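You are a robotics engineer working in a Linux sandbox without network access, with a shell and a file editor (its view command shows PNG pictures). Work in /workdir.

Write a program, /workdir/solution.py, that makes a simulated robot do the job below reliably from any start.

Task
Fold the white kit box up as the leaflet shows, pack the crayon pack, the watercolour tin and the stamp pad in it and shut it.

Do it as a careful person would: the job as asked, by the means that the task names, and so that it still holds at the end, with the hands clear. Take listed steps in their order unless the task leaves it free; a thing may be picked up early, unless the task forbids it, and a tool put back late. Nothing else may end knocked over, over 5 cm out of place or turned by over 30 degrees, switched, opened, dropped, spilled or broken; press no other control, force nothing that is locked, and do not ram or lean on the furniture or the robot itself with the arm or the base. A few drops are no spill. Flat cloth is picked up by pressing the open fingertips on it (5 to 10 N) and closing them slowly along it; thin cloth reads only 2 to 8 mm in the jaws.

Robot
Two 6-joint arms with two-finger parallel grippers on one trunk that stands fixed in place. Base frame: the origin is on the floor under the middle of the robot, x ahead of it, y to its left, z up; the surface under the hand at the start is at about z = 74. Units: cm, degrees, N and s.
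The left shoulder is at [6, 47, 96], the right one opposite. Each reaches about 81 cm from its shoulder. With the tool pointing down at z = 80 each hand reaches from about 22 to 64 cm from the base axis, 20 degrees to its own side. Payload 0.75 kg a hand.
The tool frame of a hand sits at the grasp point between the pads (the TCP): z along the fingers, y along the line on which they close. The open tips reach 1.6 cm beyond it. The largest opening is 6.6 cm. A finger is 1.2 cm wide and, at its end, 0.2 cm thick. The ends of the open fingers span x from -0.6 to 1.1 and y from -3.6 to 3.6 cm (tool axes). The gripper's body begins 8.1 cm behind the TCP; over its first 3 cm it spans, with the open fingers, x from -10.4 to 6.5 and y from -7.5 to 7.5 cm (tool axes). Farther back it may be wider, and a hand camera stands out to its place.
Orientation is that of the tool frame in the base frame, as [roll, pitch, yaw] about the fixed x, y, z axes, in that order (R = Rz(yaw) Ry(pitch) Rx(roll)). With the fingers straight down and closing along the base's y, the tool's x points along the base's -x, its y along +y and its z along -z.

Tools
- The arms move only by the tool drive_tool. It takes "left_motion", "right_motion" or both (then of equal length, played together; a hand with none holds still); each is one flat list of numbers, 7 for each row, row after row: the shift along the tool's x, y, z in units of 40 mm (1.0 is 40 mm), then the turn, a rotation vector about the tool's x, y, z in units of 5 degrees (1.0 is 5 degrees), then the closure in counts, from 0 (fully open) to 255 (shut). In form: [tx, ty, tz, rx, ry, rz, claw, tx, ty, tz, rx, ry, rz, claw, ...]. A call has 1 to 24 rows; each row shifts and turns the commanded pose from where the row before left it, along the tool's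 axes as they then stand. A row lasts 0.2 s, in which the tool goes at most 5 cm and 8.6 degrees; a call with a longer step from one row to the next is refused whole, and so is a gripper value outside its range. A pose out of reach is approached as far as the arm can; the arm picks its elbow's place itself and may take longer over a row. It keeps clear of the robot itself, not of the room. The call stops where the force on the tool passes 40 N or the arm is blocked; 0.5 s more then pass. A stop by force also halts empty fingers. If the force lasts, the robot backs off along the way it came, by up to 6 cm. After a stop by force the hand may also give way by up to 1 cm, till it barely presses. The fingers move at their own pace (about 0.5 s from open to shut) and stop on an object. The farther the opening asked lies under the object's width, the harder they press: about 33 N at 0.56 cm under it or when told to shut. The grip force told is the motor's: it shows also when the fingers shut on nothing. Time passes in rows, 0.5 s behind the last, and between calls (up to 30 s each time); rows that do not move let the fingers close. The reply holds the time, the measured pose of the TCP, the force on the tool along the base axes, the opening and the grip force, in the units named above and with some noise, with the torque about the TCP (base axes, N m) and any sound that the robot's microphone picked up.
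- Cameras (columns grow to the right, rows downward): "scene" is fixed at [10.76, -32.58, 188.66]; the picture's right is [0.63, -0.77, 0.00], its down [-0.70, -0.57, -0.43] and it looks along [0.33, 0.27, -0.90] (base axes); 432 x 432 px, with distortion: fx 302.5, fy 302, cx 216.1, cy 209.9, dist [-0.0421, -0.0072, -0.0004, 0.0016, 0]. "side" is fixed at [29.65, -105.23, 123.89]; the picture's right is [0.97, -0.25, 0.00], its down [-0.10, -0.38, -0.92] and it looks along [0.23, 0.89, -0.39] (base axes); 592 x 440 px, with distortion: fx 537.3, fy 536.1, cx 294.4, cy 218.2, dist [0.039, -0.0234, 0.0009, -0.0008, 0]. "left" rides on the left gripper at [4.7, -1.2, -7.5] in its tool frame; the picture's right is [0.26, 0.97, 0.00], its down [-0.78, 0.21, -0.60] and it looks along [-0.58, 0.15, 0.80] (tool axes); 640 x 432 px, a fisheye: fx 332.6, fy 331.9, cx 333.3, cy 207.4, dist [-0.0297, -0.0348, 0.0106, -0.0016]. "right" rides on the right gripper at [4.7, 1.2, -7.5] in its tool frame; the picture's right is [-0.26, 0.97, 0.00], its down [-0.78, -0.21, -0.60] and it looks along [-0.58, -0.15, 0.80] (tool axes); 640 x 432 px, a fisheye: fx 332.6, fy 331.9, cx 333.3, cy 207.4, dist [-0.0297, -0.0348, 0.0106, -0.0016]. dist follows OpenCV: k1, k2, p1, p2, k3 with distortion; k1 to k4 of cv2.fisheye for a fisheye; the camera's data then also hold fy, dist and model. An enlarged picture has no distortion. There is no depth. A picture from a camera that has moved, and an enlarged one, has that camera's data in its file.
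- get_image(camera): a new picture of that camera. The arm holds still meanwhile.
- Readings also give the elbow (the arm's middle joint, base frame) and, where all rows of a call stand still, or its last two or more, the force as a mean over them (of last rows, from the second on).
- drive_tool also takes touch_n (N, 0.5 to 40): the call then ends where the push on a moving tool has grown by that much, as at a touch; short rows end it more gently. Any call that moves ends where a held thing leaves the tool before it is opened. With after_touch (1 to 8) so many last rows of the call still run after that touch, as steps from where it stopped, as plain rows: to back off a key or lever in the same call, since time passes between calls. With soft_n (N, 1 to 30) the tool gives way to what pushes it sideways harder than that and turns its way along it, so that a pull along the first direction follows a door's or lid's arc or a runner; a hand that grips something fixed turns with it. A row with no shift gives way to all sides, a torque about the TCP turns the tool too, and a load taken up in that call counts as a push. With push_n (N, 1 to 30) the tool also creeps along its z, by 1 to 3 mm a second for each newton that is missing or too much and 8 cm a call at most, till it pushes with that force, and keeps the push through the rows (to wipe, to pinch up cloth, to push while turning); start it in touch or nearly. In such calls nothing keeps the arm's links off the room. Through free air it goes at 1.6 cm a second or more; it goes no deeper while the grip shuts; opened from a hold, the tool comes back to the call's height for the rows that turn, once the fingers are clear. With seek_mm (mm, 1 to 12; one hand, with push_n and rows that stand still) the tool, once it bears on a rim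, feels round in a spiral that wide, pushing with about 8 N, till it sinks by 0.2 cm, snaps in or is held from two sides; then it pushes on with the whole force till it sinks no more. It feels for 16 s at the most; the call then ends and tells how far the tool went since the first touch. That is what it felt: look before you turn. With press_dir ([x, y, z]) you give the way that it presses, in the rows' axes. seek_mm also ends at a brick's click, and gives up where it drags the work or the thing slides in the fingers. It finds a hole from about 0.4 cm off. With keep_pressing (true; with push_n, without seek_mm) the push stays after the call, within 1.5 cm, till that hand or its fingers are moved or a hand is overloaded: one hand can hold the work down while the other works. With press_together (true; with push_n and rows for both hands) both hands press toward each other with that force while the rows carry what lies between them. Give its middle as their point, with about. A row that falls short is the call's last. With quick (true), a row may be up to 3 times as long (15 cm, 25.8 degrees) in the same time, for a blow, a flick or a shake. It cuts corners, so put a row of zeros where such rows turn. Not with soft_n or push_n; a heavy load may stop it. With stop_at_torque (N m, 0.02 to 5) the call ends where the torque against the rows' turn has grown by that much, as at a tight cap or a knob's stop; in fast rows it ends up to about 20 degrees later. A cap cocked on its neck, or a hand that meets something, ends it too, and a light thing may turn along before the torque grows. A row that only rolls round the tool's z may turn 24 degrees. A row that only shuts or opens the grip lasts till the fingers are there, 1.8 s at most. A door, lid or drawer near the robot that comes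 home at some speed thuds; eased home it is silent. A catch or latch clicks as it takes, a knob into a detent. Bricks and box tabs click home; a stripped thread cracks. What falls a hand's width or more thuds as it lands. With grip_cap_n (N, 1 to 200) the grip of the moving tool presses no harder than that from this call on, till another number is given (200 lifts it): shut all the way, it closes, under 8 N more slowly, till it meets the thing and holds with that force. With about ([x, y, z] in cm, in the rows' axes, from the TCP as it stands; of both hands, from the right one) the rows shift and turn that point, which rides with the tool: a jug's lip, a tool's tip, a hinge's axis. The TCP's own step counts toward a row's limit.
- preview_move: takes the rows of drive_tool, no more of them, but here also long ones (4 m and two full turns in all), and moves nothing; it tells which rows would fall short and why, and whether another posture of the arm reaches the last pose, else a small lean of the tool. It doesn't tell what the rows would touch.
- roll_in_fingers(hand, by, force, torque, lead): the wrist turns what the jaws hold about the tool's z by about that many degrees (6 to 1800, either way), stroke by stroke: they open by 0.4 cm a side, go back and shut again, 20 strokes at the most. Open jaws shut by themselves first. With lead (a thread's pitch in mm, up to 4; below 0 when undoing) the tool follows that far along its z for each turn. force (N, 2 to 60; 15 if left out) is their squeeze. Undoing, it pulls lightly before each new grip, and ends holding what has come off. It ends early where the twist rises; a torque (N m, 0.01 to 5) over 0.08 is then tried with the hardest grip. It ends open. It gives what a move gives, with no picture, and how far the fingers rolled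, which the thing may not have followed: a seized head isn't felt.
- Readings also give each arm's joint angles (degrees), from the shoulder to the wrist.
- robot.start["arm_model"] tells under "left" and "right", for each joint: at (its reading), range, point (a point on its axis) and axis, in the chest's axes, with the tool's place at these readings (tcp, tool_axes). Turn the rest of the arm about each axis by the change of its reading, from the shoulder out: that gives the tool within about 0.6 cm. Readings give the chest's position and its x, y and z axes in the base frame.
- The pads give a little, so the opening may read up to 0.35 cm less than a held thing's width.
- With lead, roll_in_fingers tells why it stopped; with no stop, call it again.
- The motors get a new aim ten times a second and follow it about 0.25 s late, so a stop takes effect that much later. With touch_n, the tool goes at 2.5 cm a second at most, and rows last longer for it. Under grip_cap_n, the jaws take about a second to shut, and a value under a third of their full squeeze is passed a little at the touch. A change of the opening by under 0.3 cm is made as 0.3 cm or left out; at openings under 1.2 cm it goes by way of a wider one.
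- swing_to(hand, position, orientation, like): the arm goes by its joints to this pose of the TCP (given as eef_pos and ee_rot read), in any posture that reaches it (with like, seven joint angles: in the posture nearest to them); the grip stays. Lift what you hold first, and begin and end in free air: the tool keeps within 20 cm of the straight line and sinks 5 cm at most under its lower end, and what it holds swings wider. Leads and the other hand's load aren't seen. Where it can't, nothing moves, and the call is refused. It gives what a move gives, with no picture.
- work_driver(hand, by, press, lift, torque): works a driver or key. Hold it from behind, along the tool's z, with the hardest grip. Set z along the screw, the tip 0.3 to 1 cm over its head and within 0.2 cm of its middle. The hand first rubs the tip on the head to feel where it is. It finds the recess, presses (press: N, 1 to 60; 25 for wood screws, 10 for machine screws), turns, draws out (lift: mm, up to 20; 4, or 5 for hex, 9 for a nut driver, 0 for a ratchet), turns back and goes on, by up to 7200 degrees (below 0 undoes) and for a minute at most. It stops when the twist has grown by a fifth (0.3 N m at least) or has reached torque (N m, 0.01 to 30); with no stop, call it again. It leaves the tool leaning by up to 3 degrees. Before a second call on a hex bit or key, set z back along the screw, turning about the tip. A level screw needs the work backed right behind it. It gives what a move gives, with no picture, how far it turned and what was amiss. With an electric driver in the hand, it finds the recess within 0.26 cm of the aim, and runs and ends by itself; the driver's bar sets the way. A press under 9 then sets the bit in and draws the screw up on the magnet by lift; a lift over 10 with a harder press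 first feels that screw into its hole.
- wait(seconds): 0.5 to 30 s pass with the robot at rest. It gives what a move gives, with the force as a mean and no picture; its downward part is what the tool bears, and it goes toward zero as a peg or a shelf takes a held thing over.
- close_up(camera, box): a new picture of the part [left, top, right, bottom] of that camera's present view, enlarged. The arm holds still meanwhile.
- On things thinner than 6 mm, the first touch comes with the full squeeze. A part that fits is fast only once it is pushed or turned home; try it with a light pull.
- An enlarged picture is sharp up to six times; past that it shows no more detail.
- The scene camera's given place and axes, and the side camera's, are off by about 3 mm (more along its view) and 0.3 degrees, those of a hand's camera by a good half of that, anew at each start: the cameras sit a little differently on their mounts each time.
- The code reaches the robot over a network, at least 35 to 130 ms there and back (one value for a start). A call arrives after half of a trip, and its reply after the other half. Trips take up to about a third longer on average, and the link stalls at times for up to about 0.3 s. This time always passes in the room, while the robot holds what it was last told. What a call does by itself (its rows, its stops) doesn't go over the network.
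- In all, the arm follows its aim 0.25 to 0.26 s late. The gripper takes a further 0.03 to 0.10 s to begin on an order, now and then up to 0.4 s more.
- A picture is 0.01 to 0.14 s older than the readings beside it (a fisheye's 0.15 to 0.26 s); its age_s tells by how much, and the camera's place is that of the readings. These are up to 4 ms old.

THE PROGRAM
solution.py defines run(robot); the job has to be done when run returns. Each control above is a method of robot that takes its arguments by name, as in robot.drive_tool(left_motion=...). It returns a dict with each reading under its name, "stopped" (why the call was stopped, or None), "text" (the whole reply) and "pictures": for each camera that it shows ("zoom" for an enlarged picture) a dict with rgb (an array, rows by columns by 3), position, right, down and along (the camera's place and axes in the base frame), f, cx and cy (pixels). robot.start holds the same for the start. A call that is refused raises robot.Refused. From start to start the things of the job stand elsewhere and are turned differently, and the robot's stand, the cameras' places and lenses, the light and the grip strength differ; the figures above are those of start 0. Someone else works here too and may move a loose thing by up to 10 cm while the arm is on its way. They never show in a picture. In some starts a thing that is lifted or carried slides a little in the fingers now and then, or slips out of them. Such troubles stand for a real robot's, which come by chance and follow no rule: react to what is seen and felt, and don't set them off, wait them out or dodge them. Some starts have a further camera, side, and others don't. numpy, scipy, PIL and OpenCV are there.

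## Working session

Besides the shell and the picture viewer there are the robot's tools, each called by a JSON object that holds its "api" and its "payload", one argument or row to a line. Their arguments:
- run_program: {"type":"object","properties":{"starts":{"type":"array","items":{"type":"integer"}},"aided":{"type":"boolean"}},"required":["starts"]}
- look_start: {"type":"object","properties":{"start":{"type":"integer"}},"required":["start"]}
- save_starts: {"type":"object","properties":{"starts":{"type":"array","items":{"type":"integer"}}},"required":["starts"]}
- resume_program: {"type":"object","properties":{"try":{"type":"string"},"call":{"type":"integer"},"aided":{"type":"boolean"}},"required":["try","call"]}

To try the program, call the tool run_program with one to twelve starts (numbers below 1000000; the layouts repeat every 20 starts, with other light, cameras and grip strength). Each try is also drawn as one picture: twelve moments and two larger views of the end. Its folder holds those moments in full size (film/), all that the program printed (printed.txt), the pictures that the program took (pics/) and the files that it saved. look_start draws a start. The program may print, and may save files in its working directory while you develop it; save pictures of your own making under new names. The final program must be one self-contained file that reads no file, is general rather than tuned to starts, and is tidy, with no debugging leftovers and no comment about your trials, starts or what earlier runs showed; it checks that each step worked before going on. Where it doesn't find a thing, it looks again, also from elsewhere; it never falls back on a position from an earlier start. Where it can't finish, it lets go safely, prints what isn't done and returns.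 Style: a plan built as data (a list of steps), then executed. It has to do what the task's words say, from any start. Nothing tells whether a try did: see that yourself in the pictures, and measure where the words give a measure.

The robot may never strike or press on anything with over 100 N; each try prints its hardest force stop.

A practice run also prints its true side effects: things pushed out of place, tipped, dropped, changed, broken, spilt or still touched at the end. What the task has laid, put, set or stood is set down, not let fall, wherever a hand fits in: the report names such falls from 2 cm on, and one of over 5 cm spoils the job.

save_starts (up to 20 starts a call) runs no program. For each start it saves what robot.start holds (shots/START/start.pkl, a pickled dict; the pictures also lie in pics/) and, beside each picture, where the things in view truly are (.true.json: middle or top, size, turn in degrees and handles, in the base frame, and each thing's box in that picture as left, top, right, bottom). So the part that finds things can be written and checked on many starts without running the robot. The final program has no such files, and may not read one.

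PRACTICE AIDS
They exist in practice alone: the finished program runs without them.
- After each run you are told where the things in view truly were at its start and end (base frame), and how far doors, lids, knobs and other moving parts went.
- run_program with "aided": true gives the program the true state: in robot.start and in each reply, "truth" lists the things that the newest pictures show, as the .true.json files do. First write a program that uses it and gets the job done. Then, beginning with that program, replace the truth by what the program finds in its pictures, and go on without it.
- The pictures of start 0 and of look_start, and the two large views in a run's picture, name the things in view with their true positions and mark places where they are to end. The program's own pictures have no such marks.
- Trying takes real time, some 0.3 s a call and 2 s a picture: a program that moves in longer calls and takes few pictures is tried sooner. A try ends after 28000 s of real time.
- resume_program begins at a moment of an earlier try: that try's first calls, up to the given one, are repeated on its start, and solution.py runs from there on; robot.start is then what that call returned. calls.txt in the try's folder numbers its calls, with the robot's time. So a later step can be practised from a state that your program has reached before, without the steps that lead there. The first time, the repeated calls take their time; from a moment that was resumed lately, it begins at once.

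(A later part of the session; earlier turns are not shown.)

```bash
cd /workdir; wc -l src/*.py dev/*.py; cat build.sh
```

```text
   222 src/a_geometry.py
   179 src/b_box.py
   410 src/c_vision.py
   281 src/d_arms.py
   707 src/e_steps.py
   117 src/f_plan.py
    33 dev/R.py
    19 dev/S.py
    25 dev/T.py
    30 dev/V.py
    82 dev/box.py
    41 dev/chain.py
    33 dev/chain2.py
   266 dev/ctl.py
    33 dev/dry.py
    69 dev/dry2.py
    44 dev/ev.py
    23 dev/fitk.py
    75 dev/geo.py
   207 dev/hook.py
    21 dev/lib0.py
    51 dev/lid.py
    15 dev/mont.py
    53 dev/opt.py
    17 dev/ov.py
     8 dev/raw.py
    14 dev/rect.py
    39 dev/scan.py
   131 dev/steps.py
    15 dev/vs.py
  3260 total
#!/bin/bash
# ./build.sh                 final program
# ./build.sh MODE [pics=1] [last=N] [resume=RUN:MARK] [extra=FILE]   with the development hook (MODE truth|vision)
cd /workdir; cat src/a_geometry.py src/b_box.py src/c_vision.py src/d_arms.py src/e_steps.py src/f_plan.py > solution.py
[ -z "$1" ] && exit
mode=$1; shift; pics=0; last=99; resume=; extra=
for a in "$@"; do eval "$a"; done
cat dev/hook.py >> solution.py
echo "MODE, PICTURES, LAST, RESUME = '$mode', $pics, $last, None" >> solution.py
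if [ -n "$resume" ]; then r=$(ls -d /workdir/runs/${resume%%:*}* | head -1); k=${resume##*:}; [[ $k =~ ^[0-9]+$ ]] || k="'$k'"
  echo "RESUME = ('$r', $k)" >> solution.py; python3 -c "import pickle;print('$(basename $r)', 'call', pickle.load(open('$r/marks.pkl','rb'))[$k]['n'])"; fi
[ -n "$extra" ] && cat $extra >> solution.py
true
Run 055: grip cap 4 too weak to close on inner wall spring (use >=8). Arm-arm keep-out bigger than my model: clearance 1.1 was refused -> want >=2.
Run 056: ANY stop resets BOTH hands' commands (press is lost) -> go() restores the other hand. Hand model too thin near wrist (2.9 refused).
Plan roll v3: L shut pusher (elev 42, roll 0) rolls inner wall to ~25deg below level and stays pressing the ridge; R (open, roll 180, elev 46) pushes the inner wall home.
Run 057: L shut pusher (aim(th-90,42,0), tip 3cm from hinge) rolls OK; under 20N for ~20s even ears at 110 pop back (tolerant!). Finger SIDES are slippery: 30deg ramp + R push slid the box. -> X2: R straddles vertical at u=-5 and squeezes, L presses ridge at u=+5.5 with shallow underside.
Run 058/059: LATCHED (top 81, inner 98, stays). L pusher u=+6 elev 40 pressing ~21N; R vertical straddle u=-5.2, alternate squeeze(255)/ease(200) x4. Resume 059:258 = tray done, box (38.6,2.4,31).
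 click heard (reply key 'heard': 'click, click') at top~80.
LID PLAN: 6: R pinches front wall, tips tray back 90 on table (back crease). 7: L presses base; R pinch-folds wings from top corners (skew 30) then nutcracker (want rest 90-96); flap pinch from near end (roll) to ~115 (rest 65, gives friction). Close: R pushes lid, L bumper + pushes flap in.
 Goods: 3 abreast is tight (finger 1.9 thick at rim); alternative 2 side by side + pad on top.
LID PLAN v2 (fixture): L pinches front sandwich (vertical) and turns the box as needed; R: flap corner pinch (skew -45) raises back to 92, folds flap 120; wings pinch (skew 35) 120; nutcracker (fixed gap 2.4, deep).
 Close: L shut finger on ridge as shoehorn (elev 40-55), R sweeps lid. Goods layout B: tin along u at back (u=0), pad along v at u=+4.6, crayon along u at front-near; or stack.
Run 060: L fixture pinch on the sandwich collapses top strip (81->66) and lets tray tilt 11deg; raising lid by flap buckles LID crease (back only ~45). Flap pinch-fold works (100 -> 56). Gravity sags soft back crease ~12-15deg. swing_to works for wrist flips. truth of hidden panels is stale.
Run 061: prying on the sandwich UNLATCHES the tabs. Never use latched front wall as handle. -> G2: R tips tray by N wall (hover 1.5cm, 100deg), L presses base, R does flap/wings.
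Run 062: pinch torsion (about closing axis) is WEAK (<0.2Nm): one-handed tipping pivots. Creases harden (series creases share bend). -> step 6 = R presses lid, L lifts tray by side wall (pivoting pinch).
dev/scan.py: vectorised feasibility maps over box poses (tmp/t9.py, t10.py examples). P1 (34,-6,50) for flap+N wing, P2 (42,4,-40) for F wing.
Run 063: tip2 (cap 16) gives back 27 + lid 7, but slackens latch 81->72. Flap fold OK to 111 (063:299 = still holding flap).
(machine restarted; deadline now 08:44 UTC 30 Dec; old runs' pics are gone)
Run 064: Nw pinch-fold 117 -> 66; nutcracker 152 -> rest only 69 (!).
Run 065: after restart the open-loop replay DIVERGED (no latch); old resume points useless. Replay of 350 calls took 15 min real.
```

```bash
cd /workdir; cat src/a_geometry.py src/b_box.py
```

```text
"""Fold the kit box, pack the three goods in it and shut it.

Lengths are in cm, angles in degrees, forces in N. The file holds, in this order: the geometry
of the robot and of the box, the vision, the arm control, the steps and the plan.
"""
import itertools
import re
from collections import namedtuple
from functools import lru_cache

import cv2
import numpy as np
from scipy.spatial import ConvexHull
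from scipy.spatial.transform import Rotation


class Setback(Exception):
    """A step did not go as planned; the hands let go and it is tried afresh."""


# ---------------------------------------------------------------- basic geometry

X, Y, Z = np.eye(3)
TABLE = 74.0
LEFT, RIGHT = HANDS = ("left", "right")


def unit(vector):
    return np.asarray(vector, float) / np.linalg.norm(vector)


def from_rotvec(radians):
    return cv2.Rodrigues(np.asarray(radians, float))[0]


def to_rotvec(matrix):
    return Rotation.from_matrix(matrix).as_rotvec()


def rot(axis, degrees):
    return from_rotvec(unit(axis) * np.radians(degrees))


def wrap(degrees):
    return (degrees + 180) % 360 - 180


def angle_between(first, second):
    return np.degrees(np.linalg.norm(to_rotvec(first.T @ second)))


def corners(xs, ys, zs):
    return np.array(list(itertools.product(xs, ys, zs)), float)


def along(start, end, spacing):
    """Points from start to end, both included, at most `spacing` apart."""
    return np.linspace(start, end, int(np.linalg.norm(np.subtract(end, start)) / spacing) + 2)


# ---------------------------------------------------------------- the robot

OPEN = 6.6
TIP = np.array([0.3, 0.0, 1.6])
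SHOULDER = {LEFT: np.array([6.0, 47.0, 96.0]), RIGHT: np.array([6.0, -47.0, 96.0])}
MIRROR = {LEFT: -1, RIGHT: 1}
UPPER_ARM, ELBOW_BEND, FOREARM, HAND = 30.594, 11.31, 30.0, 20.0
JOINT_MIN = np.array([-175, -104, 2, -175, -105, -175])
JOINT_MAX = np.array([175, 70, 178, 175, 126, 175])
FINGER = np.vstack([corners([-0.2, 0.85], [0, 0.2], [1.6]), corners([-2.6, 1.9], [0, 1.9], [-3.2]),
                    corners([3.1], [0.4, 2.7], [-5.0, -6.5]), corners([-3.7], [0, 2.7], [-6.5, -8.2]),
                    corners([1.5], [0, 2.7], [-8.2])])


class Pose(namedtuple("Pose", "p R opening")):
    """Place and axes of a tool, and the opening of its jaws."""

    @property
    def tip(self):
        return self.p + self.R @ TIP

    def shifted(self, by):
        return self._replace(p=self.p + by)

    def backed(self, distance):
        return self.shifted(-distance * self.R[:, 2])

    def opened(self, opening):
        return self._replace(opening=opening)

    def toward(self, other, share):
        turn = from_rotvec(to_rotvec(self.R.T @ other.R) * share)
        return Pose(self.p + (other.p - self.p) * share, self.R @ turn,
                    self.opening + (other.opening - self.opening) * share)


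def tool_at(point, axes, opening=0.0, spot=TIP):
    """The pose that puts a spot of the tool, by default the fingertips' middle, at a point."""
    return Pose(np.asarray(point, float) - axes @ spot, axes, opening)


def tool_axes(pointing, closing):
    z = unit(pointing)
    y = unit(closing - z * (closing @ z))
    return np.column_stack([np.cross(y, z), y, z])


def aim(heading, dip, roll=0):
    """Axes of a tool pointing `dip` below a heading; at roll 0 its jaws close level."""
    return rot(Z, heading) @ rot(Y, 90 + dip) @ rot(Z, roll)


def forward(hand, q):
    """TCP, tool axes, wrist and elbow at the six joint angles q."""
    sign = MIRROR[hand]
    waist = rot(Z, sign * q[0])
    elbow = SHOULDER[hand] + waist @ rot(Y, q[1] + ELBOW_BEND)[:, 2] * UPPER_ARM
    forearm = waist @ rot(Y, q[1] + q[2])
    wrist = elbow + forearm[:, 2] * FOREARM
    axes = forearm @ rot(Z, sign * q[3]) @ rot(Y, q[4]) @ rot(Z, sign * q[5])
    return wrist + axes[:, 2] * HAND, axes, wrist, elbow


def postures(hand, pose):
    """The two sets of joint angles that give a pose (none beyond reach), limits not heeded."""
    sign = MIRROR[hand]
    wrist = pose.p - pose.R[:, 2] * HAND - SHOULDER[hand]
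    cosine = (wrist @ wrist - UPPER_ARM ** 2 - FOREARM ** 2) / (2 * UPPER_ARM * FOREARM)
    if cosine > 1:
        return []
    bend = np.arccos(cosine)
    lean = (np.arctan2(np.hypot(wrist[0], wrist[1]), wrist[2])
            - np.arctan2(FOREARM * np.sin(bend), UPPER_ARM + FOREARM * np.cos(bend)))
    heading, lean, bend = np.degrees([np.arctan2(wrist[1], wrist[0]), lean, bend])
    m = (rot(Z, heading) @ rot(Y, lean + bend)).T @ pose.R
    roll, pitch, spin = np.degrees([np.arctan2(m[1, 2], m[0, 2]), np.arccos(np.clip(m[2, 2], -1, 1)),
                                    np.arctan2(m[2, 1], -m[2, 0])])
    arm = [sign * heading, lean - ELBOW_BEND, bend + ELBOW_BEND]
    return [np.array(arm + [sign * roll, pitch, sign * spin]),
            np.array(arm + [wrap(sign * roll + 180), -pitch, wrap(sign * spin + 180)])]


def follow(hand, way, q):
    """Joint angles along a way that is begun near q, or None where it is out of reach."""
    track = []
    for pose in way:
        choices = [q + wrap(choice - q) for choice in postures(hand, pose) if choice[4] * q[4] > 0]
        if not choices:
            return None
        q = choices[0]
        track.append(q)
    return np.array(track)


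def jacobian(hand, q):
    """Metres that the TCP goes for each radian of each joint."""
    here = forward(hand, q)[0]
    return np.column_stack([forward(hand, q + step)[0] - here for step in np.eye(6) * 0.01]) / np.radians(1)


Solid = namedtuple("Solid", "planes points")


def solid(vertices):
    hull = ConvexHull(vertices)
    edges = {tuple(sorted(pair)) for face in hull.simplices for pair in itertools.combinations(face, 2)}
    points = np.vstack([along(vertices[a], vertices[b], 1.2) for a, b in edges])
    return Solid(np.unique(hull.equations.round(4), axis=0), np.unique(points.round(1), axis=0))


@lru_cache(maxsize=None)
def hand_solids(hand, opening):
    """Convex parts of a hand in its tool frame: the two fingers, then the body and the cameras."""
    finger = FINGER + [0, opening / 2, 0]
    camera = 1.2 * MIRROR[hand]
    return [solid(part) for part in (
        finger, finger * [1, -1, 1],
        corners([-3.2, 1.6], [-7.5, 7.5], [-7.2, -10.6]),
        corners([-3.2, 3.2], [-3.0, 3.0], [-10.6, -23.0]),
        corners([-11.2, -6.3], [-2.2, 2.2], [-9.8, -14.0]),
        corners([3.9, 6.4], [camera - 1.1, camera + 1.1], [-7.2, -9.6]))]


WHOLE_HAND, BODY_ONLY = slice(None), slice(2, None)


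def hand_points(hand, pose, parts=WHOLE_HAND):
    solids = hand_solids(hand, round(pose.opening * 4) / 4)[parts]
    return np.vstack([part.points for part in solids]) @ pose.R.T + pose.p


def hand_gap(hand, pose, points, parts=WHOLE_HAND):
    """About how far the nearest of some points is from a hand; negative inside it."""
    local = (points - pose.p) @ pose.R
    return min((local @ part.planes[:, :3].T + part.planes[:, 3]).max(1).min()
               for part in hand_solids(hand, round(pose.opening * 4) / 4)[parts])


def forearm_points(hand, pose):
    choices = postures(hand, pose)
    return along(*forward(hand, choices[0])[2:], 3.0) if choices else pose.p[None]


def arms_gap(poses):
    """Room between the two arms."""
    gaps = []
    for hand, other in (HANDS, HANDS[::-1]):
        gaps.append(hand_gap(hand, poses[hand], hand_points(other, poses[other])))
        gaps.append(hand_gap(hand, poses[hand], forearm_points(other, poses[other])) - 3.0)
    return min(gaps)


# Lower and upper corners of the space that hands and box stay out of: the robot's stand, and
# the back and the left end of the table, where other things are kept.
STAND = ([-40, -70, 81.5], [18, 70, 83.3])
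BACK_OF_TABLE = [([64, -18, 70], [95, 22, 85]), ([64, -60, 70], [95, -17, 98])]
LEFT_END = ([26, 21, 70], [66, 45, 76.6])
KEEP_OUT = [STAND, *BACK_OF_TABLE, LEFT_END]


def room_gap(points, zones=KEEP_OUT):
    return min(np.maximum(low - points, points - high).max(1).min() for low, high in zones)


# ---------------------------------------------------------------- the box
# The flat blank has axes u and v: the base lies at the origin, the front wall toward +v, the lid
# toward -v, the "near" side toward -u. Every other panel hangs on its parent by a crease.

CARD = 0.27
Panel = namedtuple("Panel", "parent pivot axis outline")


def mirrored(half):
    return half + [(-u, v) for u, v in half[::-1]]


def blank_panels():
    panels = {
        "base": Panel(None, (0, 0), (1, 0), mirrored([(9.4, -8.15), (9.4, 8.15)])),
        "front": Panel("base", (0, 8.15), (1, 0), mirrored([(9.4, 8.15), (9.4, 13.46)])),
        "top": Panel("front", (0, 13.46), (1, 0), mirrored([(9.1, 13.46), (9.1, 14.12)])),
        "inner": Panel("top", (0, 14.12), (1, 0), mirrored([(9.1, 14.12), (8.87, 19.3)])),
        "back": Panel("base", (0, -8.15), (-1, 0), mirrored([(9.3, -8.15), (9.3, -13.47)])),
        "lid": Panel("back", (0, -13.47), (-1, 0), mirrored([(8.95, -13.47), (8.95, -28.75)])),
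        "flap": Panel("lid", (0, -28.75), (-1, 0), mirrored([(8.56, -28.75), (7.3, -33.42)]))}
    side = [(9.4, -7.85), (14.72, -7.85), (14.72, 7.85), (9.4, 7.85)]
    ear = [(9.65, 7.82), (14.54, 7.82), (14.54, 11.8), (13.5, 13.86), (9.65, 13.86)]
    wing = [(8.95, -14.0), (10.7, -14.9), (12.1, -16.5), (13.5, -19.1), (13.5, -26.35), (8.95, -28.1)]
    for name, s in (("near", -1), ("far", 1)):
        panels[name] = Panel("base", (9.4 * s, 0), (0, -s), [(u * s, v) for u, v in side])
        for end, t in (("front", 1), ("back", -1)):
            panels[f"{name} {end} ear"] = Panel(name, (0, 7.82 * t), (t, 0), [(u * s, v * t) for u, v in ear])
        panels[f"{name} wing"] = Panel("lid", (8.95 * s, 0), (0, -s), [(u * s, v) for u, v in wing])
    return panels


class Shape:
    """Flat convex panels joined by creases. Their borders are cut into stretches for the eyes to find."""

    def __init__(self, panels, thickness):
        self.panels, self.thickness, self.names = panels, thickness, list(panels)
        self.rims = np.zeros((len(panels), 6, 3))  # the half planes that bound each panel
        self.points, stretches = {}, []
        for index, (name, panel) in enumerate(panels.items()):
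            ring, rim_points = np.array([(u, v, 0.0) for u, v in panel.outline]), []
            for side, (a, b) in enumerate(zip(ring, np.roll(ring, -1, 0))):
                outward = unit(np.cross(b - a, Z))
                outward *= np.sign(outward @ (a - ring.mean(0)))
                self.rims[index, side] = *outward[:2], -outward @ a
                count = round(np.linalg.norm(b - a) / 3.2 + 0.15)
                stretches += [(index, outward, a + np.outer((i + np.linspace(0.12, 0.88, 5)) / count, b - a))
                              for i in range(count)]
                rim_points.append(along(a, b, 1.0)[:-1])
            grid = corners(*(along(low, high, 1.8) for low, high in zip(ring.min(0)[:2], ring.max(0))), [0])
            self.points[name] = np.vstack([*rim_points, grid[self.contain(grid)[index]]])
        self.owner, self.outward, self.stretches = map(np.array, zip(*stretches))
        self.joined = self.contain(self.stretches[:, 2] + 0.05 * self.outward) | (thickness == 0)
        self.carried = np.array([[self.hangs_on(name, crease) for crease in self.names[1:]] for name in self.names])

    def contain(self, points):
        """For each panel, which points of the flat layout lie on it."""
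        return (points[..., :2] @ self.rims[:, :, :2].transpose(0, 2, 1) + self.rims[:, None, :, 2] <= 0).all(-1)

    def hangs_on(self, name, crease):
        return name is not None and (name == crease or self.hangs_on(self.panels[name].parent, crease))


BLANK = Shape(blank_panels(), CARD)
CREASES = BLANK.names[1:]
WINGS, FRONT_EARS, BACK_EARS = ([f"near {part}", f"far {part}"] for part in ("wing", "front ear", "back ear"))
LATCHED = {"front": 90, "top": 80, "inner": 100, "near": 89, "far": 89, **dict.fromkeys(FRONT_EARS, 90)}


def side_of(panel):
    return -1 if panel.startswith("near") else 1


class Box:
    """A state of the box, or of one of the goods: middle and axes of its base, and the angle of every crease."""

    def __init__(self, middle, axes, angles=None, shape=BLANK):
        self.middle, self.axes, self.shape = np.array(middle, float), axes, shape
        self.angles = {**dict.fromkeys(shape.names[1:], 0.0), **(angles or {})}
        self.frames = {"base": (axes, self.middle)}

    def __call__(self, u, v, z=0.0):
        return self.point("base", u, v, z)

    @property
    def heading(self):
        return np.degrees(np.arctan2(self.axes[1, 0], self.axes[0, 0]))

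    @property
    def place(self):
        return self.middle[0], self.middle[1], self.heading

    @property
    def tilt(self):
        return np.degrees(np.arccos(min(self.axes[2, 2], 1.0)))

    @property
    def latched(self):
        return self.angles["top"] > 75

    def frame(self, name):
        """Axes and origin that take flat coordinates on a panel into the room."""
        if name not in self.frames:
            panel = self.shape.panels[name]
            axes, origin = self.frame(panel.parent)
            turn, pivot = rot([*panel.axis, 0], self.angles[name]), np.array([*panel.pivot, 0.0])
            self.frames[name] = axes @ turn, origin + axes @ (pivot - turn @ pivot)
        return self.frames[name]

    def point(self, name, u, v, z=0.0):
        axes, origin = self.frame(name)
        return origin + axes @ [u, v, z]

    def local(self, point, name="base"):
        axes, origin = self.frame(name)
        return (point - origin) @ axes

    def direction(self, u, v, z=0.0):
        return self.axes @ [u, v, z]

    def points(self, names=None):
        return np.vstack([self.shape.points[name] @ self.frame(name)[0].T + self.frame(name)[1]
                          for name in names or self.shape.names])

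    def folded(self, angles=None, **more):
        return Box(self.middle, self.axes, {**self.angles, **(angles or {}), **more}, self.shape)

    def placed(self, x, y, heading, lift=0.0):
        return Box([x, y, TABLE + CARD / 2 + lift], rot(Z, heading), self.angles, self.shape)

    def turned(self, axis, degrees, about):
        turn = rot(axis, degrees)
        return Box(about + turn @ (self.middle - about), turn @ self.axes, self.angles, self.shape)

    def changed(self, by):
        """The state after a change of its middle, of its axes and of the creases' angles, as one vector."""
        return Box(self.middle + by[:3], from_rotvec(np.radians(by[3:6])) @ self.axes,
                   {name: angle + more for (name, angle), more in zip(self.angles.items(), by[6:])}, self.shape)

    def change_to(self, other):
        return np.r_[other.middle - self.middle, np.degrees(to_rotvec(other.axes @ self.axes.T)),
                     [other.angles[name] - angle for name, angle in self.angles.items()]]

    def toward(self, other, share):
        return self.changed(self.change_to(other) * share)

    def until(self, other, count):
        """The states that lead from this one to another."""
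        return [self.toward(other, (i + 1) / count) for i in range(count)]


FLAT = Box([0, 0, TABLE + CARD / 2], np.eye(3))


def tipped_back(box, degrees):
    """The tray turned up about the back crease, while the back wall and the lid stay where they are."""
    return box.folded(back=box.angles["back"] + degrees).turned(box.direction(1, 0), degrees, box(0, -8.15))


# ---------------------------------------------------------------- the goods

Goods = namedtuple("Goods", "name size hue")
CRAYONS = Goods("crayon pack", (9.6, 5.2, 1.6), 50)
TIN = Goods("watercolour tin", (11.2, 5.0, 1.7), 220)
PAD = Goods("stamp pad", (7.8, 5.2, 1.8), 356)


@lru_cache(maxsize=None)
def block(goods):
    """One of the goods as a shut box at the origin, with its length along u."""
    u, v, height = goods.size[0] / 2, goods.size[1] / 2, goods.size[2]
    panels = {"base": Panel(None, (0, 0), (1, 0), mirrored([(u, -v), (u, v)]))}
    for s in (-1, 1):
        panels[f"side {s}"] = Panel("base", (0, s * v), (s, 0), mirrored([(u, s * v), (u, s * (v + height))]))
        panels[f"end {s}"] = Panel("base", (s * u, 0), (0, -s), [(s * a, b) for b, a in mirrored([(v, u), (v, u + height)])])
    panels["top"] = Panel("side 1", (0, v + height), (1, 0), mirrored([(u, v + height), (u, 3 * v + height)]))
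    return Box([0, 0, 0], np.eye(3), dict.fromkeys(list(panels)[1:], 90.0), Shape(panels, 0))
```

```bash
cd /workdir; cat src/d_arms.py
```

```text
# ---------------------------------------------------------------- the arms

STIFFNESS = np.array([0.75, 4.0, 4.2, 2.0, 3.0, 2.0])  # N m for each degree that a joint trails
LOAD_STEP = 4.0  # by how much a pressing force grows in one row
PARKED = {LEFT: tool_at([31, 28, 96], aim(-62, 58), OPEN), RIGHT: tool_at([28, -36, 99], aim(55, 60), OPEN)}
ASIDE = {LEFT: tool_at([40, 47, 101], aim(-70, 48), OPEN), RIGHT: tool_at([38, -48, 103], aim(65, 48), OPEN)}


def other_hand(hand):
    return LEFT if hand == RIGHT else RIGHT


def play_limits(q):
    """How far each joint's aim must lead, moving backward and forward, to overcome its friction."""
    shoulder = np.interp(q[1], [-10, 20, 60], [1.65, 2.35, 2.7])
    return np.array([-0.18, -shoulder, -0.85, -0.2, -0.3, -0.2]), np.array([0.22, 0.0, 0.0, 0.2, 0.2, 0.2])


def track_ease(track):
    """How well a track of joint angles keeps off the limits and the singular postures; 1 is ample."""
    if track is None:
        return -9.0
    return min(np.minimum(track - JOINT_MIN, JOINT_MAX - track).min() / 10, (np.abs(track[:, 4]).min() - 4) / 18,
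               (track[:, 2].min() - ELBOW_BEND - 8) / 15)


def best_posture(hand, way):
    """The ease of a way and the joint angles at its start from which it is easiest."""
    options = [(min(track_ease(follow(hand, way, q)), 1.0) - 0.3 * (q[4] < 0), q) for q in postures(hand, way[0])]
    return max(options, key=lambda option: option[0], default=(-9.0, None))


def way_ease(hand, way, boxes=(), zones=KEEP_OUT):
    """How comfortable a way is, given the box's state at each of its poses; 1 is ample, 0 too tight."""
    ease = best_posture(hand, way)[0]
    if ease > -1:
        ease = min(ease, *(room_gap(hand_points(hand, pose), zones) / 1.5 for pose in way),
                   *(hand_points(hand, pose, BODY_ONLY)[:, 2].min() - TABLE for pose in way),
                   *(hand_gap(hand, pose, box.points(), BODY_ONLY) for pose, box in zip(way, boxes)))
    return ease


class Arm:
    """What is asked of one arm, and what has been sent to get it there."""

    def __init__(self, hand):
        self.hand = hand
        self.q = np.zeros(6)       # the joint readings that are wanted
        self.opening = OPEN
        self.error = np.zeros(6)   # true joint angles less their readings, as its camera tells
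        self.force = 0.0           # the force that the tool is to press down with
        self.load = 0.0            # the part of it that has been taken up
        self.strain = np.zeros(6)  # the wanted angles plus the deflection that gives this load
        self.play = np.zeros(6)
        self.sent = None

    @property
    def pose(self):
        return Pose(*forward(self.hand, self.q + self.error)[:2], self.opening)

    def row(self, q, opening):
        """The row of drive_tool that brings the readings to q in spite of friction and load."""
        q, self.load = np.clip(q, JOINT_MIN + 1, JOINT_MAX - 1), min(self.force, self.load + LOAD_STEP)
        strain = q - jacobian(self.hand, q)[2] * self.load / STIFFNESS if self.load else q
        self.play = np.clip(self.play + 5 * (strain - self.strain), *play_limits(q))
        self.q, self.opening, self.strain = q, opening, strain
        place, axes = forward(self.hand, strain + self.play)[:2]
        shift, turn = self.sent.R.T @ (place - self.sent.p), to_rotvec(self.sent.R.T @ axes)
        share = min(1.0, 4.9 / (np.linalg.norm(shift) + 1e-9), np.radians(8.5) / (np.linalg.norm(turn) + 1e-9))
        self.sent = self.sent.toward(Pose(place, axes, opening), share)
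        return [*(shift * share / 4), *(np.degrees(turn) * share / 5), 255 * (1 - np.clip(opening / OPEN, 0, 1))]


class Arms:
    """Moves the hands through true poses and keeps the robot's latest readings."""

    def __init__(self, robot):
        self.robot, self.readings = robot, robot.start
        self.arm = {hand: Arm(hand) for hand in HANDS}
        self.clicks = 0
        for hand in HANDS:
            self.arm[hand].opening = self.width(hand)
            self.accept_readings(hand)

    def call(self, tool, **arguments):
        try:
            self.readings = getattr(self.robot, tool)(**arguments)
        except self.robot.Refused as refusal:
            raise Setback(f"{tool} was refused: {refusal}") from refusal
        self.clicks += str(self.readings.get("heard")).count("click")
        return self.readings

    def pose(self, hand):
        return self.arm[hand].pose

    def width(self, hand):
        return self.readings[f"{hand}_width"]

    def read_pose(self, hand):
        axes = Rotation.from_euler("xyz", self.readings[f"{hand}_ee_rot"], degrees=True).as_matrix()
        return Pose(np.array(self.readings[f"{hand}_eef_pos"]), axes, self.width(hand))

    def read_joints(self, hand):
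        q = np.delete(self.readings[f"{hand}_joint angles"], 2)
        exact = follow(hand, [self.read_pose(hand)], q) if abs(q[4]) > 8 else None
        return q if exact is None else exact[0]

    def reached(self, hand):
        """The true pose that the readings stand for."""
        return Pose(*forward(hand, self.read_joints(hand) + self.arm[hand].error)[:2], self.width(hand))

    def accept_readings(self, hand):
        """Go on from where the arm is, as the robot does after a stop."""
        arm = self.arm[hand]
        arm.q = arm.strain = self.read_joints(hand)
        arm.sent, arm.play, arm.force, arm.load = self.read_pose(hand), np.zeros(6), 0.0, 0.0

    def accept_posture(self, hand):
        """Near its singular posture the wrist may have turned over; then plan on from the posture it is in."""
        arm, read = self.arm[hand], self.read_joints(hand)
        if np.abs(read - arm.q)[3:].max() > 60:
            choices = [read + wrap(q - read) for q in postures(hand, Pose(*forward(hand, arm.q)[:2], 0))]
            arm.q = arm.strain = min(choices, key=lambda q: np.abs(q - read).sum(), default=read)

    def play(self, tracks, **options):
        """Send tracks of (joint readings, opening) to one arm or, in step, to both."""
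        while any(tracks.values()):
            rows = {f"{hand}_motion": [float(x) for q, opening in track[:24] for x in self.arm[hand].row(q, opening)]
                    for hand, track in tracks.items()}
            reply = self.call("drive_tool", **rows, **options)
            stopped, done = reply["stopped"] or "", 24
            if "held thing left" in stopped:
                # A springy panel gives this report too, so the steps judge by the jaws' width.
                row = re.search(r"row (\d+)", stopped)
                count = len(next(iter(tracks.values())))
                done = min(int(row.group(1)) - 1 if row else 23, count - 1)
                for hand, arm in self.arm.items():
                    arm.sent = self.read_pose(hand)
                    tracks.setdefault(hand, [(arm.q, arm.opening)] * count)
            elif stopped:
                for hand in HANDS:
                    self.accept_readings(hand)
                raise Setback(stopped.split("(the readings")[0])
            elif "out of reach" in reply["text"]:
                # The call ends with the row that fell short; after a near miss the others still follow.
                short = re.search(r"row (\d+):.*short by ([\d.]+) cm and ([\d.]+) deg", reply["text"])
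                if not short or float(short[2]) > 1.2 or float(short[3]) > 9:
                    for hand in tracks:
                        self.accept_readings(hand)
                    raise Setback("a pose is out of reach")
                done = int(short[1])
                for hand in tracks:
                    arm = self.arm[hand]
                    arm.sent = Pose(*forward(hand, self.read_joints(hand) + arm.strain - arm.q + arm.play)[:2], arm.opening)
            tracks = {hand: track[done:] for hand, track in tracks.items()}
        for hand in tracks:
            self.accept_posture(hand)

    def move(self, ways, pace=2.8, **options):
        """Take one hand, or both in step, through lists of poses, `pace` cm in each row."""
        tracks = {hand: [] for hand in ways}
        last = {hand: self.pose(hand) for hand in ways}
        joints = {hand: self.arm[hand].q + self.arm[hand].error for hand in ways}
        for goals in zip(*ways.values()):
            goals = dict(zip(ways, goals))
            length = max(max(np.linalg.norm(goal.p - last[hand].p) / pace,
                             angle_between(last[hand].R, goal.R) / min(6.0, 3 * pace)) for hand, goal in goals.items())
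            count = max(1, int(np.ceil(length - 1e-3)))
            for count in (count, 2 * count, 4 * count):
                legs = {hand: [last[hand].toward(goal, (i + 1) / count) for i in range(count)]
                        for hand, goal in goals.items()}
                angles = {hand: follow(hand, leg, joints[hand]) for hand, leg in legs.items()}
                for hand, q in angles.items():
                    if q is None or (q < JOINT_MIN - 8).any() or (q > JOINT_MAX + 8).any():
                        raise Setback(f"a way is beyond the {hand} arm's joints")
                if max(np.abs(np.diff([joints[hand], *q], axis=0)).max() for hand, q in angles.items()) < 18:
                    break
            for hand, leg in legs.items():
                tracks[hand] += [(q - self.arm[hand].error, pose.opening) for q, pose in zip(angles[hand], leg)]
                last[hand], joints[hand] = leg[-1], angles[hand][-1]
        self.play(tracks, **options)

    def go(self, hand, *way, **options):
        self.move({hand: way}, **options)

    def settle(self, goals):
        """Bring free hands to their poses, and make good what the readings show to be missing."""
        self.move({hand: [goal] for hand, goal in goals.items()}, pace=2.0)
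        missing = {hand: goal.tip - self.reached(hand).tip for hand, goal in goals.items()}
        if max(np.linalg.norm(miss) for miss in missing.values()) > 0.25:
            self.move({hand: [goals[hand].shifted(np.clip(miss, -1, 1))] for hand, miss in missing.items()})

    def jaws(self, hands, opening, **options):
        self.play({hand: [(self.arm[hand].q, opening)] * 2 for hand in hands}, **options)

    def wait(self, seconds):
        self.call("wait", seconds=seconds)

    def bear(self, forces):
        """Press down with these forces from the height at which the tools now stand."""
        ways, rows = {}, 1 + int(max(0, *(force - self.arm[hand].load for hand, force in forces.items())) / LOAD_STEP)
        for hand, force in forces.items():
            self.arm[hand].force = force
            ways[hand] = [self.pose(hand).shifted(Z * (self.reached(hand).tip - self.pose(hand).tip)[2])] * rows
        self.move(ways)

    def press(self, goals, force):
        """Land with the fingertips at the goals and keep pressing down there."""
        self.move({hand: [goal.shifted(Z * 1.5)] for hand, goal in goals.items()})
        self.move({hand: [goal] for hand, goal in goals.items()}, pace=0.8)
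        for _ in range(4):
            before = [self.reached(hand).tip[2] for hand in goals]
            self.bear(dict.fromkeys(goals, force))
            if max(height - self.reached(hand).tip[2] for hand, height in zip(goals, before)) < 0.15:
                break

    def lift(self, hands, height):
        """Stop pressing and rise straight up."""
        for hand in hands:
            self.arm[hand].force = 0.0
        self.move({hand: [self.reached(hand).opened(self.arm[hand].opening).shifted(Z * up) for up in (0.2, height)]
                   for hand in hands}, pace=2.0)

    def swing(self, hand, q):
        """Go to the joint readings q by swing_to, which also fixes the commanded pose outright."""
        arm = self.arm[hand]
        place, axes = forward(hand, q)[:2]
        reply = self.call("swing_to", hand=hand, position=place.tolist(), like=np.insert(q, 2, 0).tolist(),
                          orientation=Rotation.from_matrix(axes).as_euler("xyz", degrees=True).tolist())
        self.accept_readings(hand)
        if reply["stopped"]:
            raise Setback(reply["stopped"])
        arm.sent, arm.play = Pose(place, axes, arm.opening), np.clip(q - arm.q, *play_limits(q))

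    def free_gap(self, hand, pose, cloud):
        """Room round a travelling hand: to the table, the keep-out zones, the box and the other arm."""
        points = hand_points(hand, pose)
        return min(room_gap(points), points[:, 2].min() - TABLE, hand_gap(hand, pose, cloud),
                   arms_gap({hand: pose, other_hand(hand): self.pose(other_hand(hand))}) - 1.5)

    def travel(self, hand, goal, box, q=None):
        """Go through free air to a pose, by the joints, over the box if need be."""
        arm, cloud = self.arm[hand], box.points()
        if arm.force:
            self.lift([hand], 7)
        start = arm.q + arm.error
        q = best_posture(hand, [goal])[1] if q is None else q
        if q is None:
            raise Setback("a pose is out of reach")
        if start[4] * q[4] < 0:
            high = PARKED[hand].shifted(Z * 8)
            before, after = postures(hand, high)[::1 if start[4] > 0 else -1]
            before, after = (np.clip(joints, JOINT_MIN + 40, JOINT_MAX - 40) for joints in (before, after))
            self.travel(hand, Pose(*forward(hand, before)[:2], goal.opening), box, before)
            self.swing(hand, after)
            start = arm.q + arm.error
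        here = arm.pose
        needed = min(2.5, *(self.free_gap(hand, pose.opened(goal.opening), cloud) - 0.3 for pose in (here, goal)))
        best = (-99, None)
        for rise, back in ((0, 0), (5, 0), (5, 4), (10, 0), (10, 4), (16, 0), (16, 4), (24, 0)):
            top = max(here.p[2], goal.p[2]) + rise
            vias = [follow(hand, [pose.backed(back).shifted(Z * min(top - pose.p[2], rise + 8))], joints)
                    for pose, joints in ((here, start), (goal, q))] if rise else []
            stops = [start, *(via[0] for via in vias if track_ease(via) > 0), q]
            track = np.vstack([np.linspace(a, b, 2 + int(max(
                np.abs(b - a).sum() / 11, np.abs(b - a).max() / 5.5,
                np.linalg.norm(forward(hand, a)[0] - forward(hand, b)[0]) / 2.6)))[1:] for a, b in zip(stops, stops[1:])])
            gap = min(self.free_gap(hand, Pose(*forward(hand, joints)[:2], goal.opening), cloud) for joints in track[::2])
            best = max(best, (gap, track), key=lambda option: option[0])
            if gap >= needed:
                break
        if best[0] < min(needed, 0.0) - 0.5:
            raise Setback(f"no free way for the {hand} hand")
        self.play({hand: [(joints - arm.error, goal.opening) for joints in best[1]]})

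    def park(self, hand, box):
        if np.linalg.norm(self.pose(hand).p - PARKED[hand].p) > 3 or angle_between(self.pose(hand).R, PARKED[hand].R) > 20:
            self.travel(hand, PARKED[hand], box)
            self.swing(hand, self.arm[hand].q)
```

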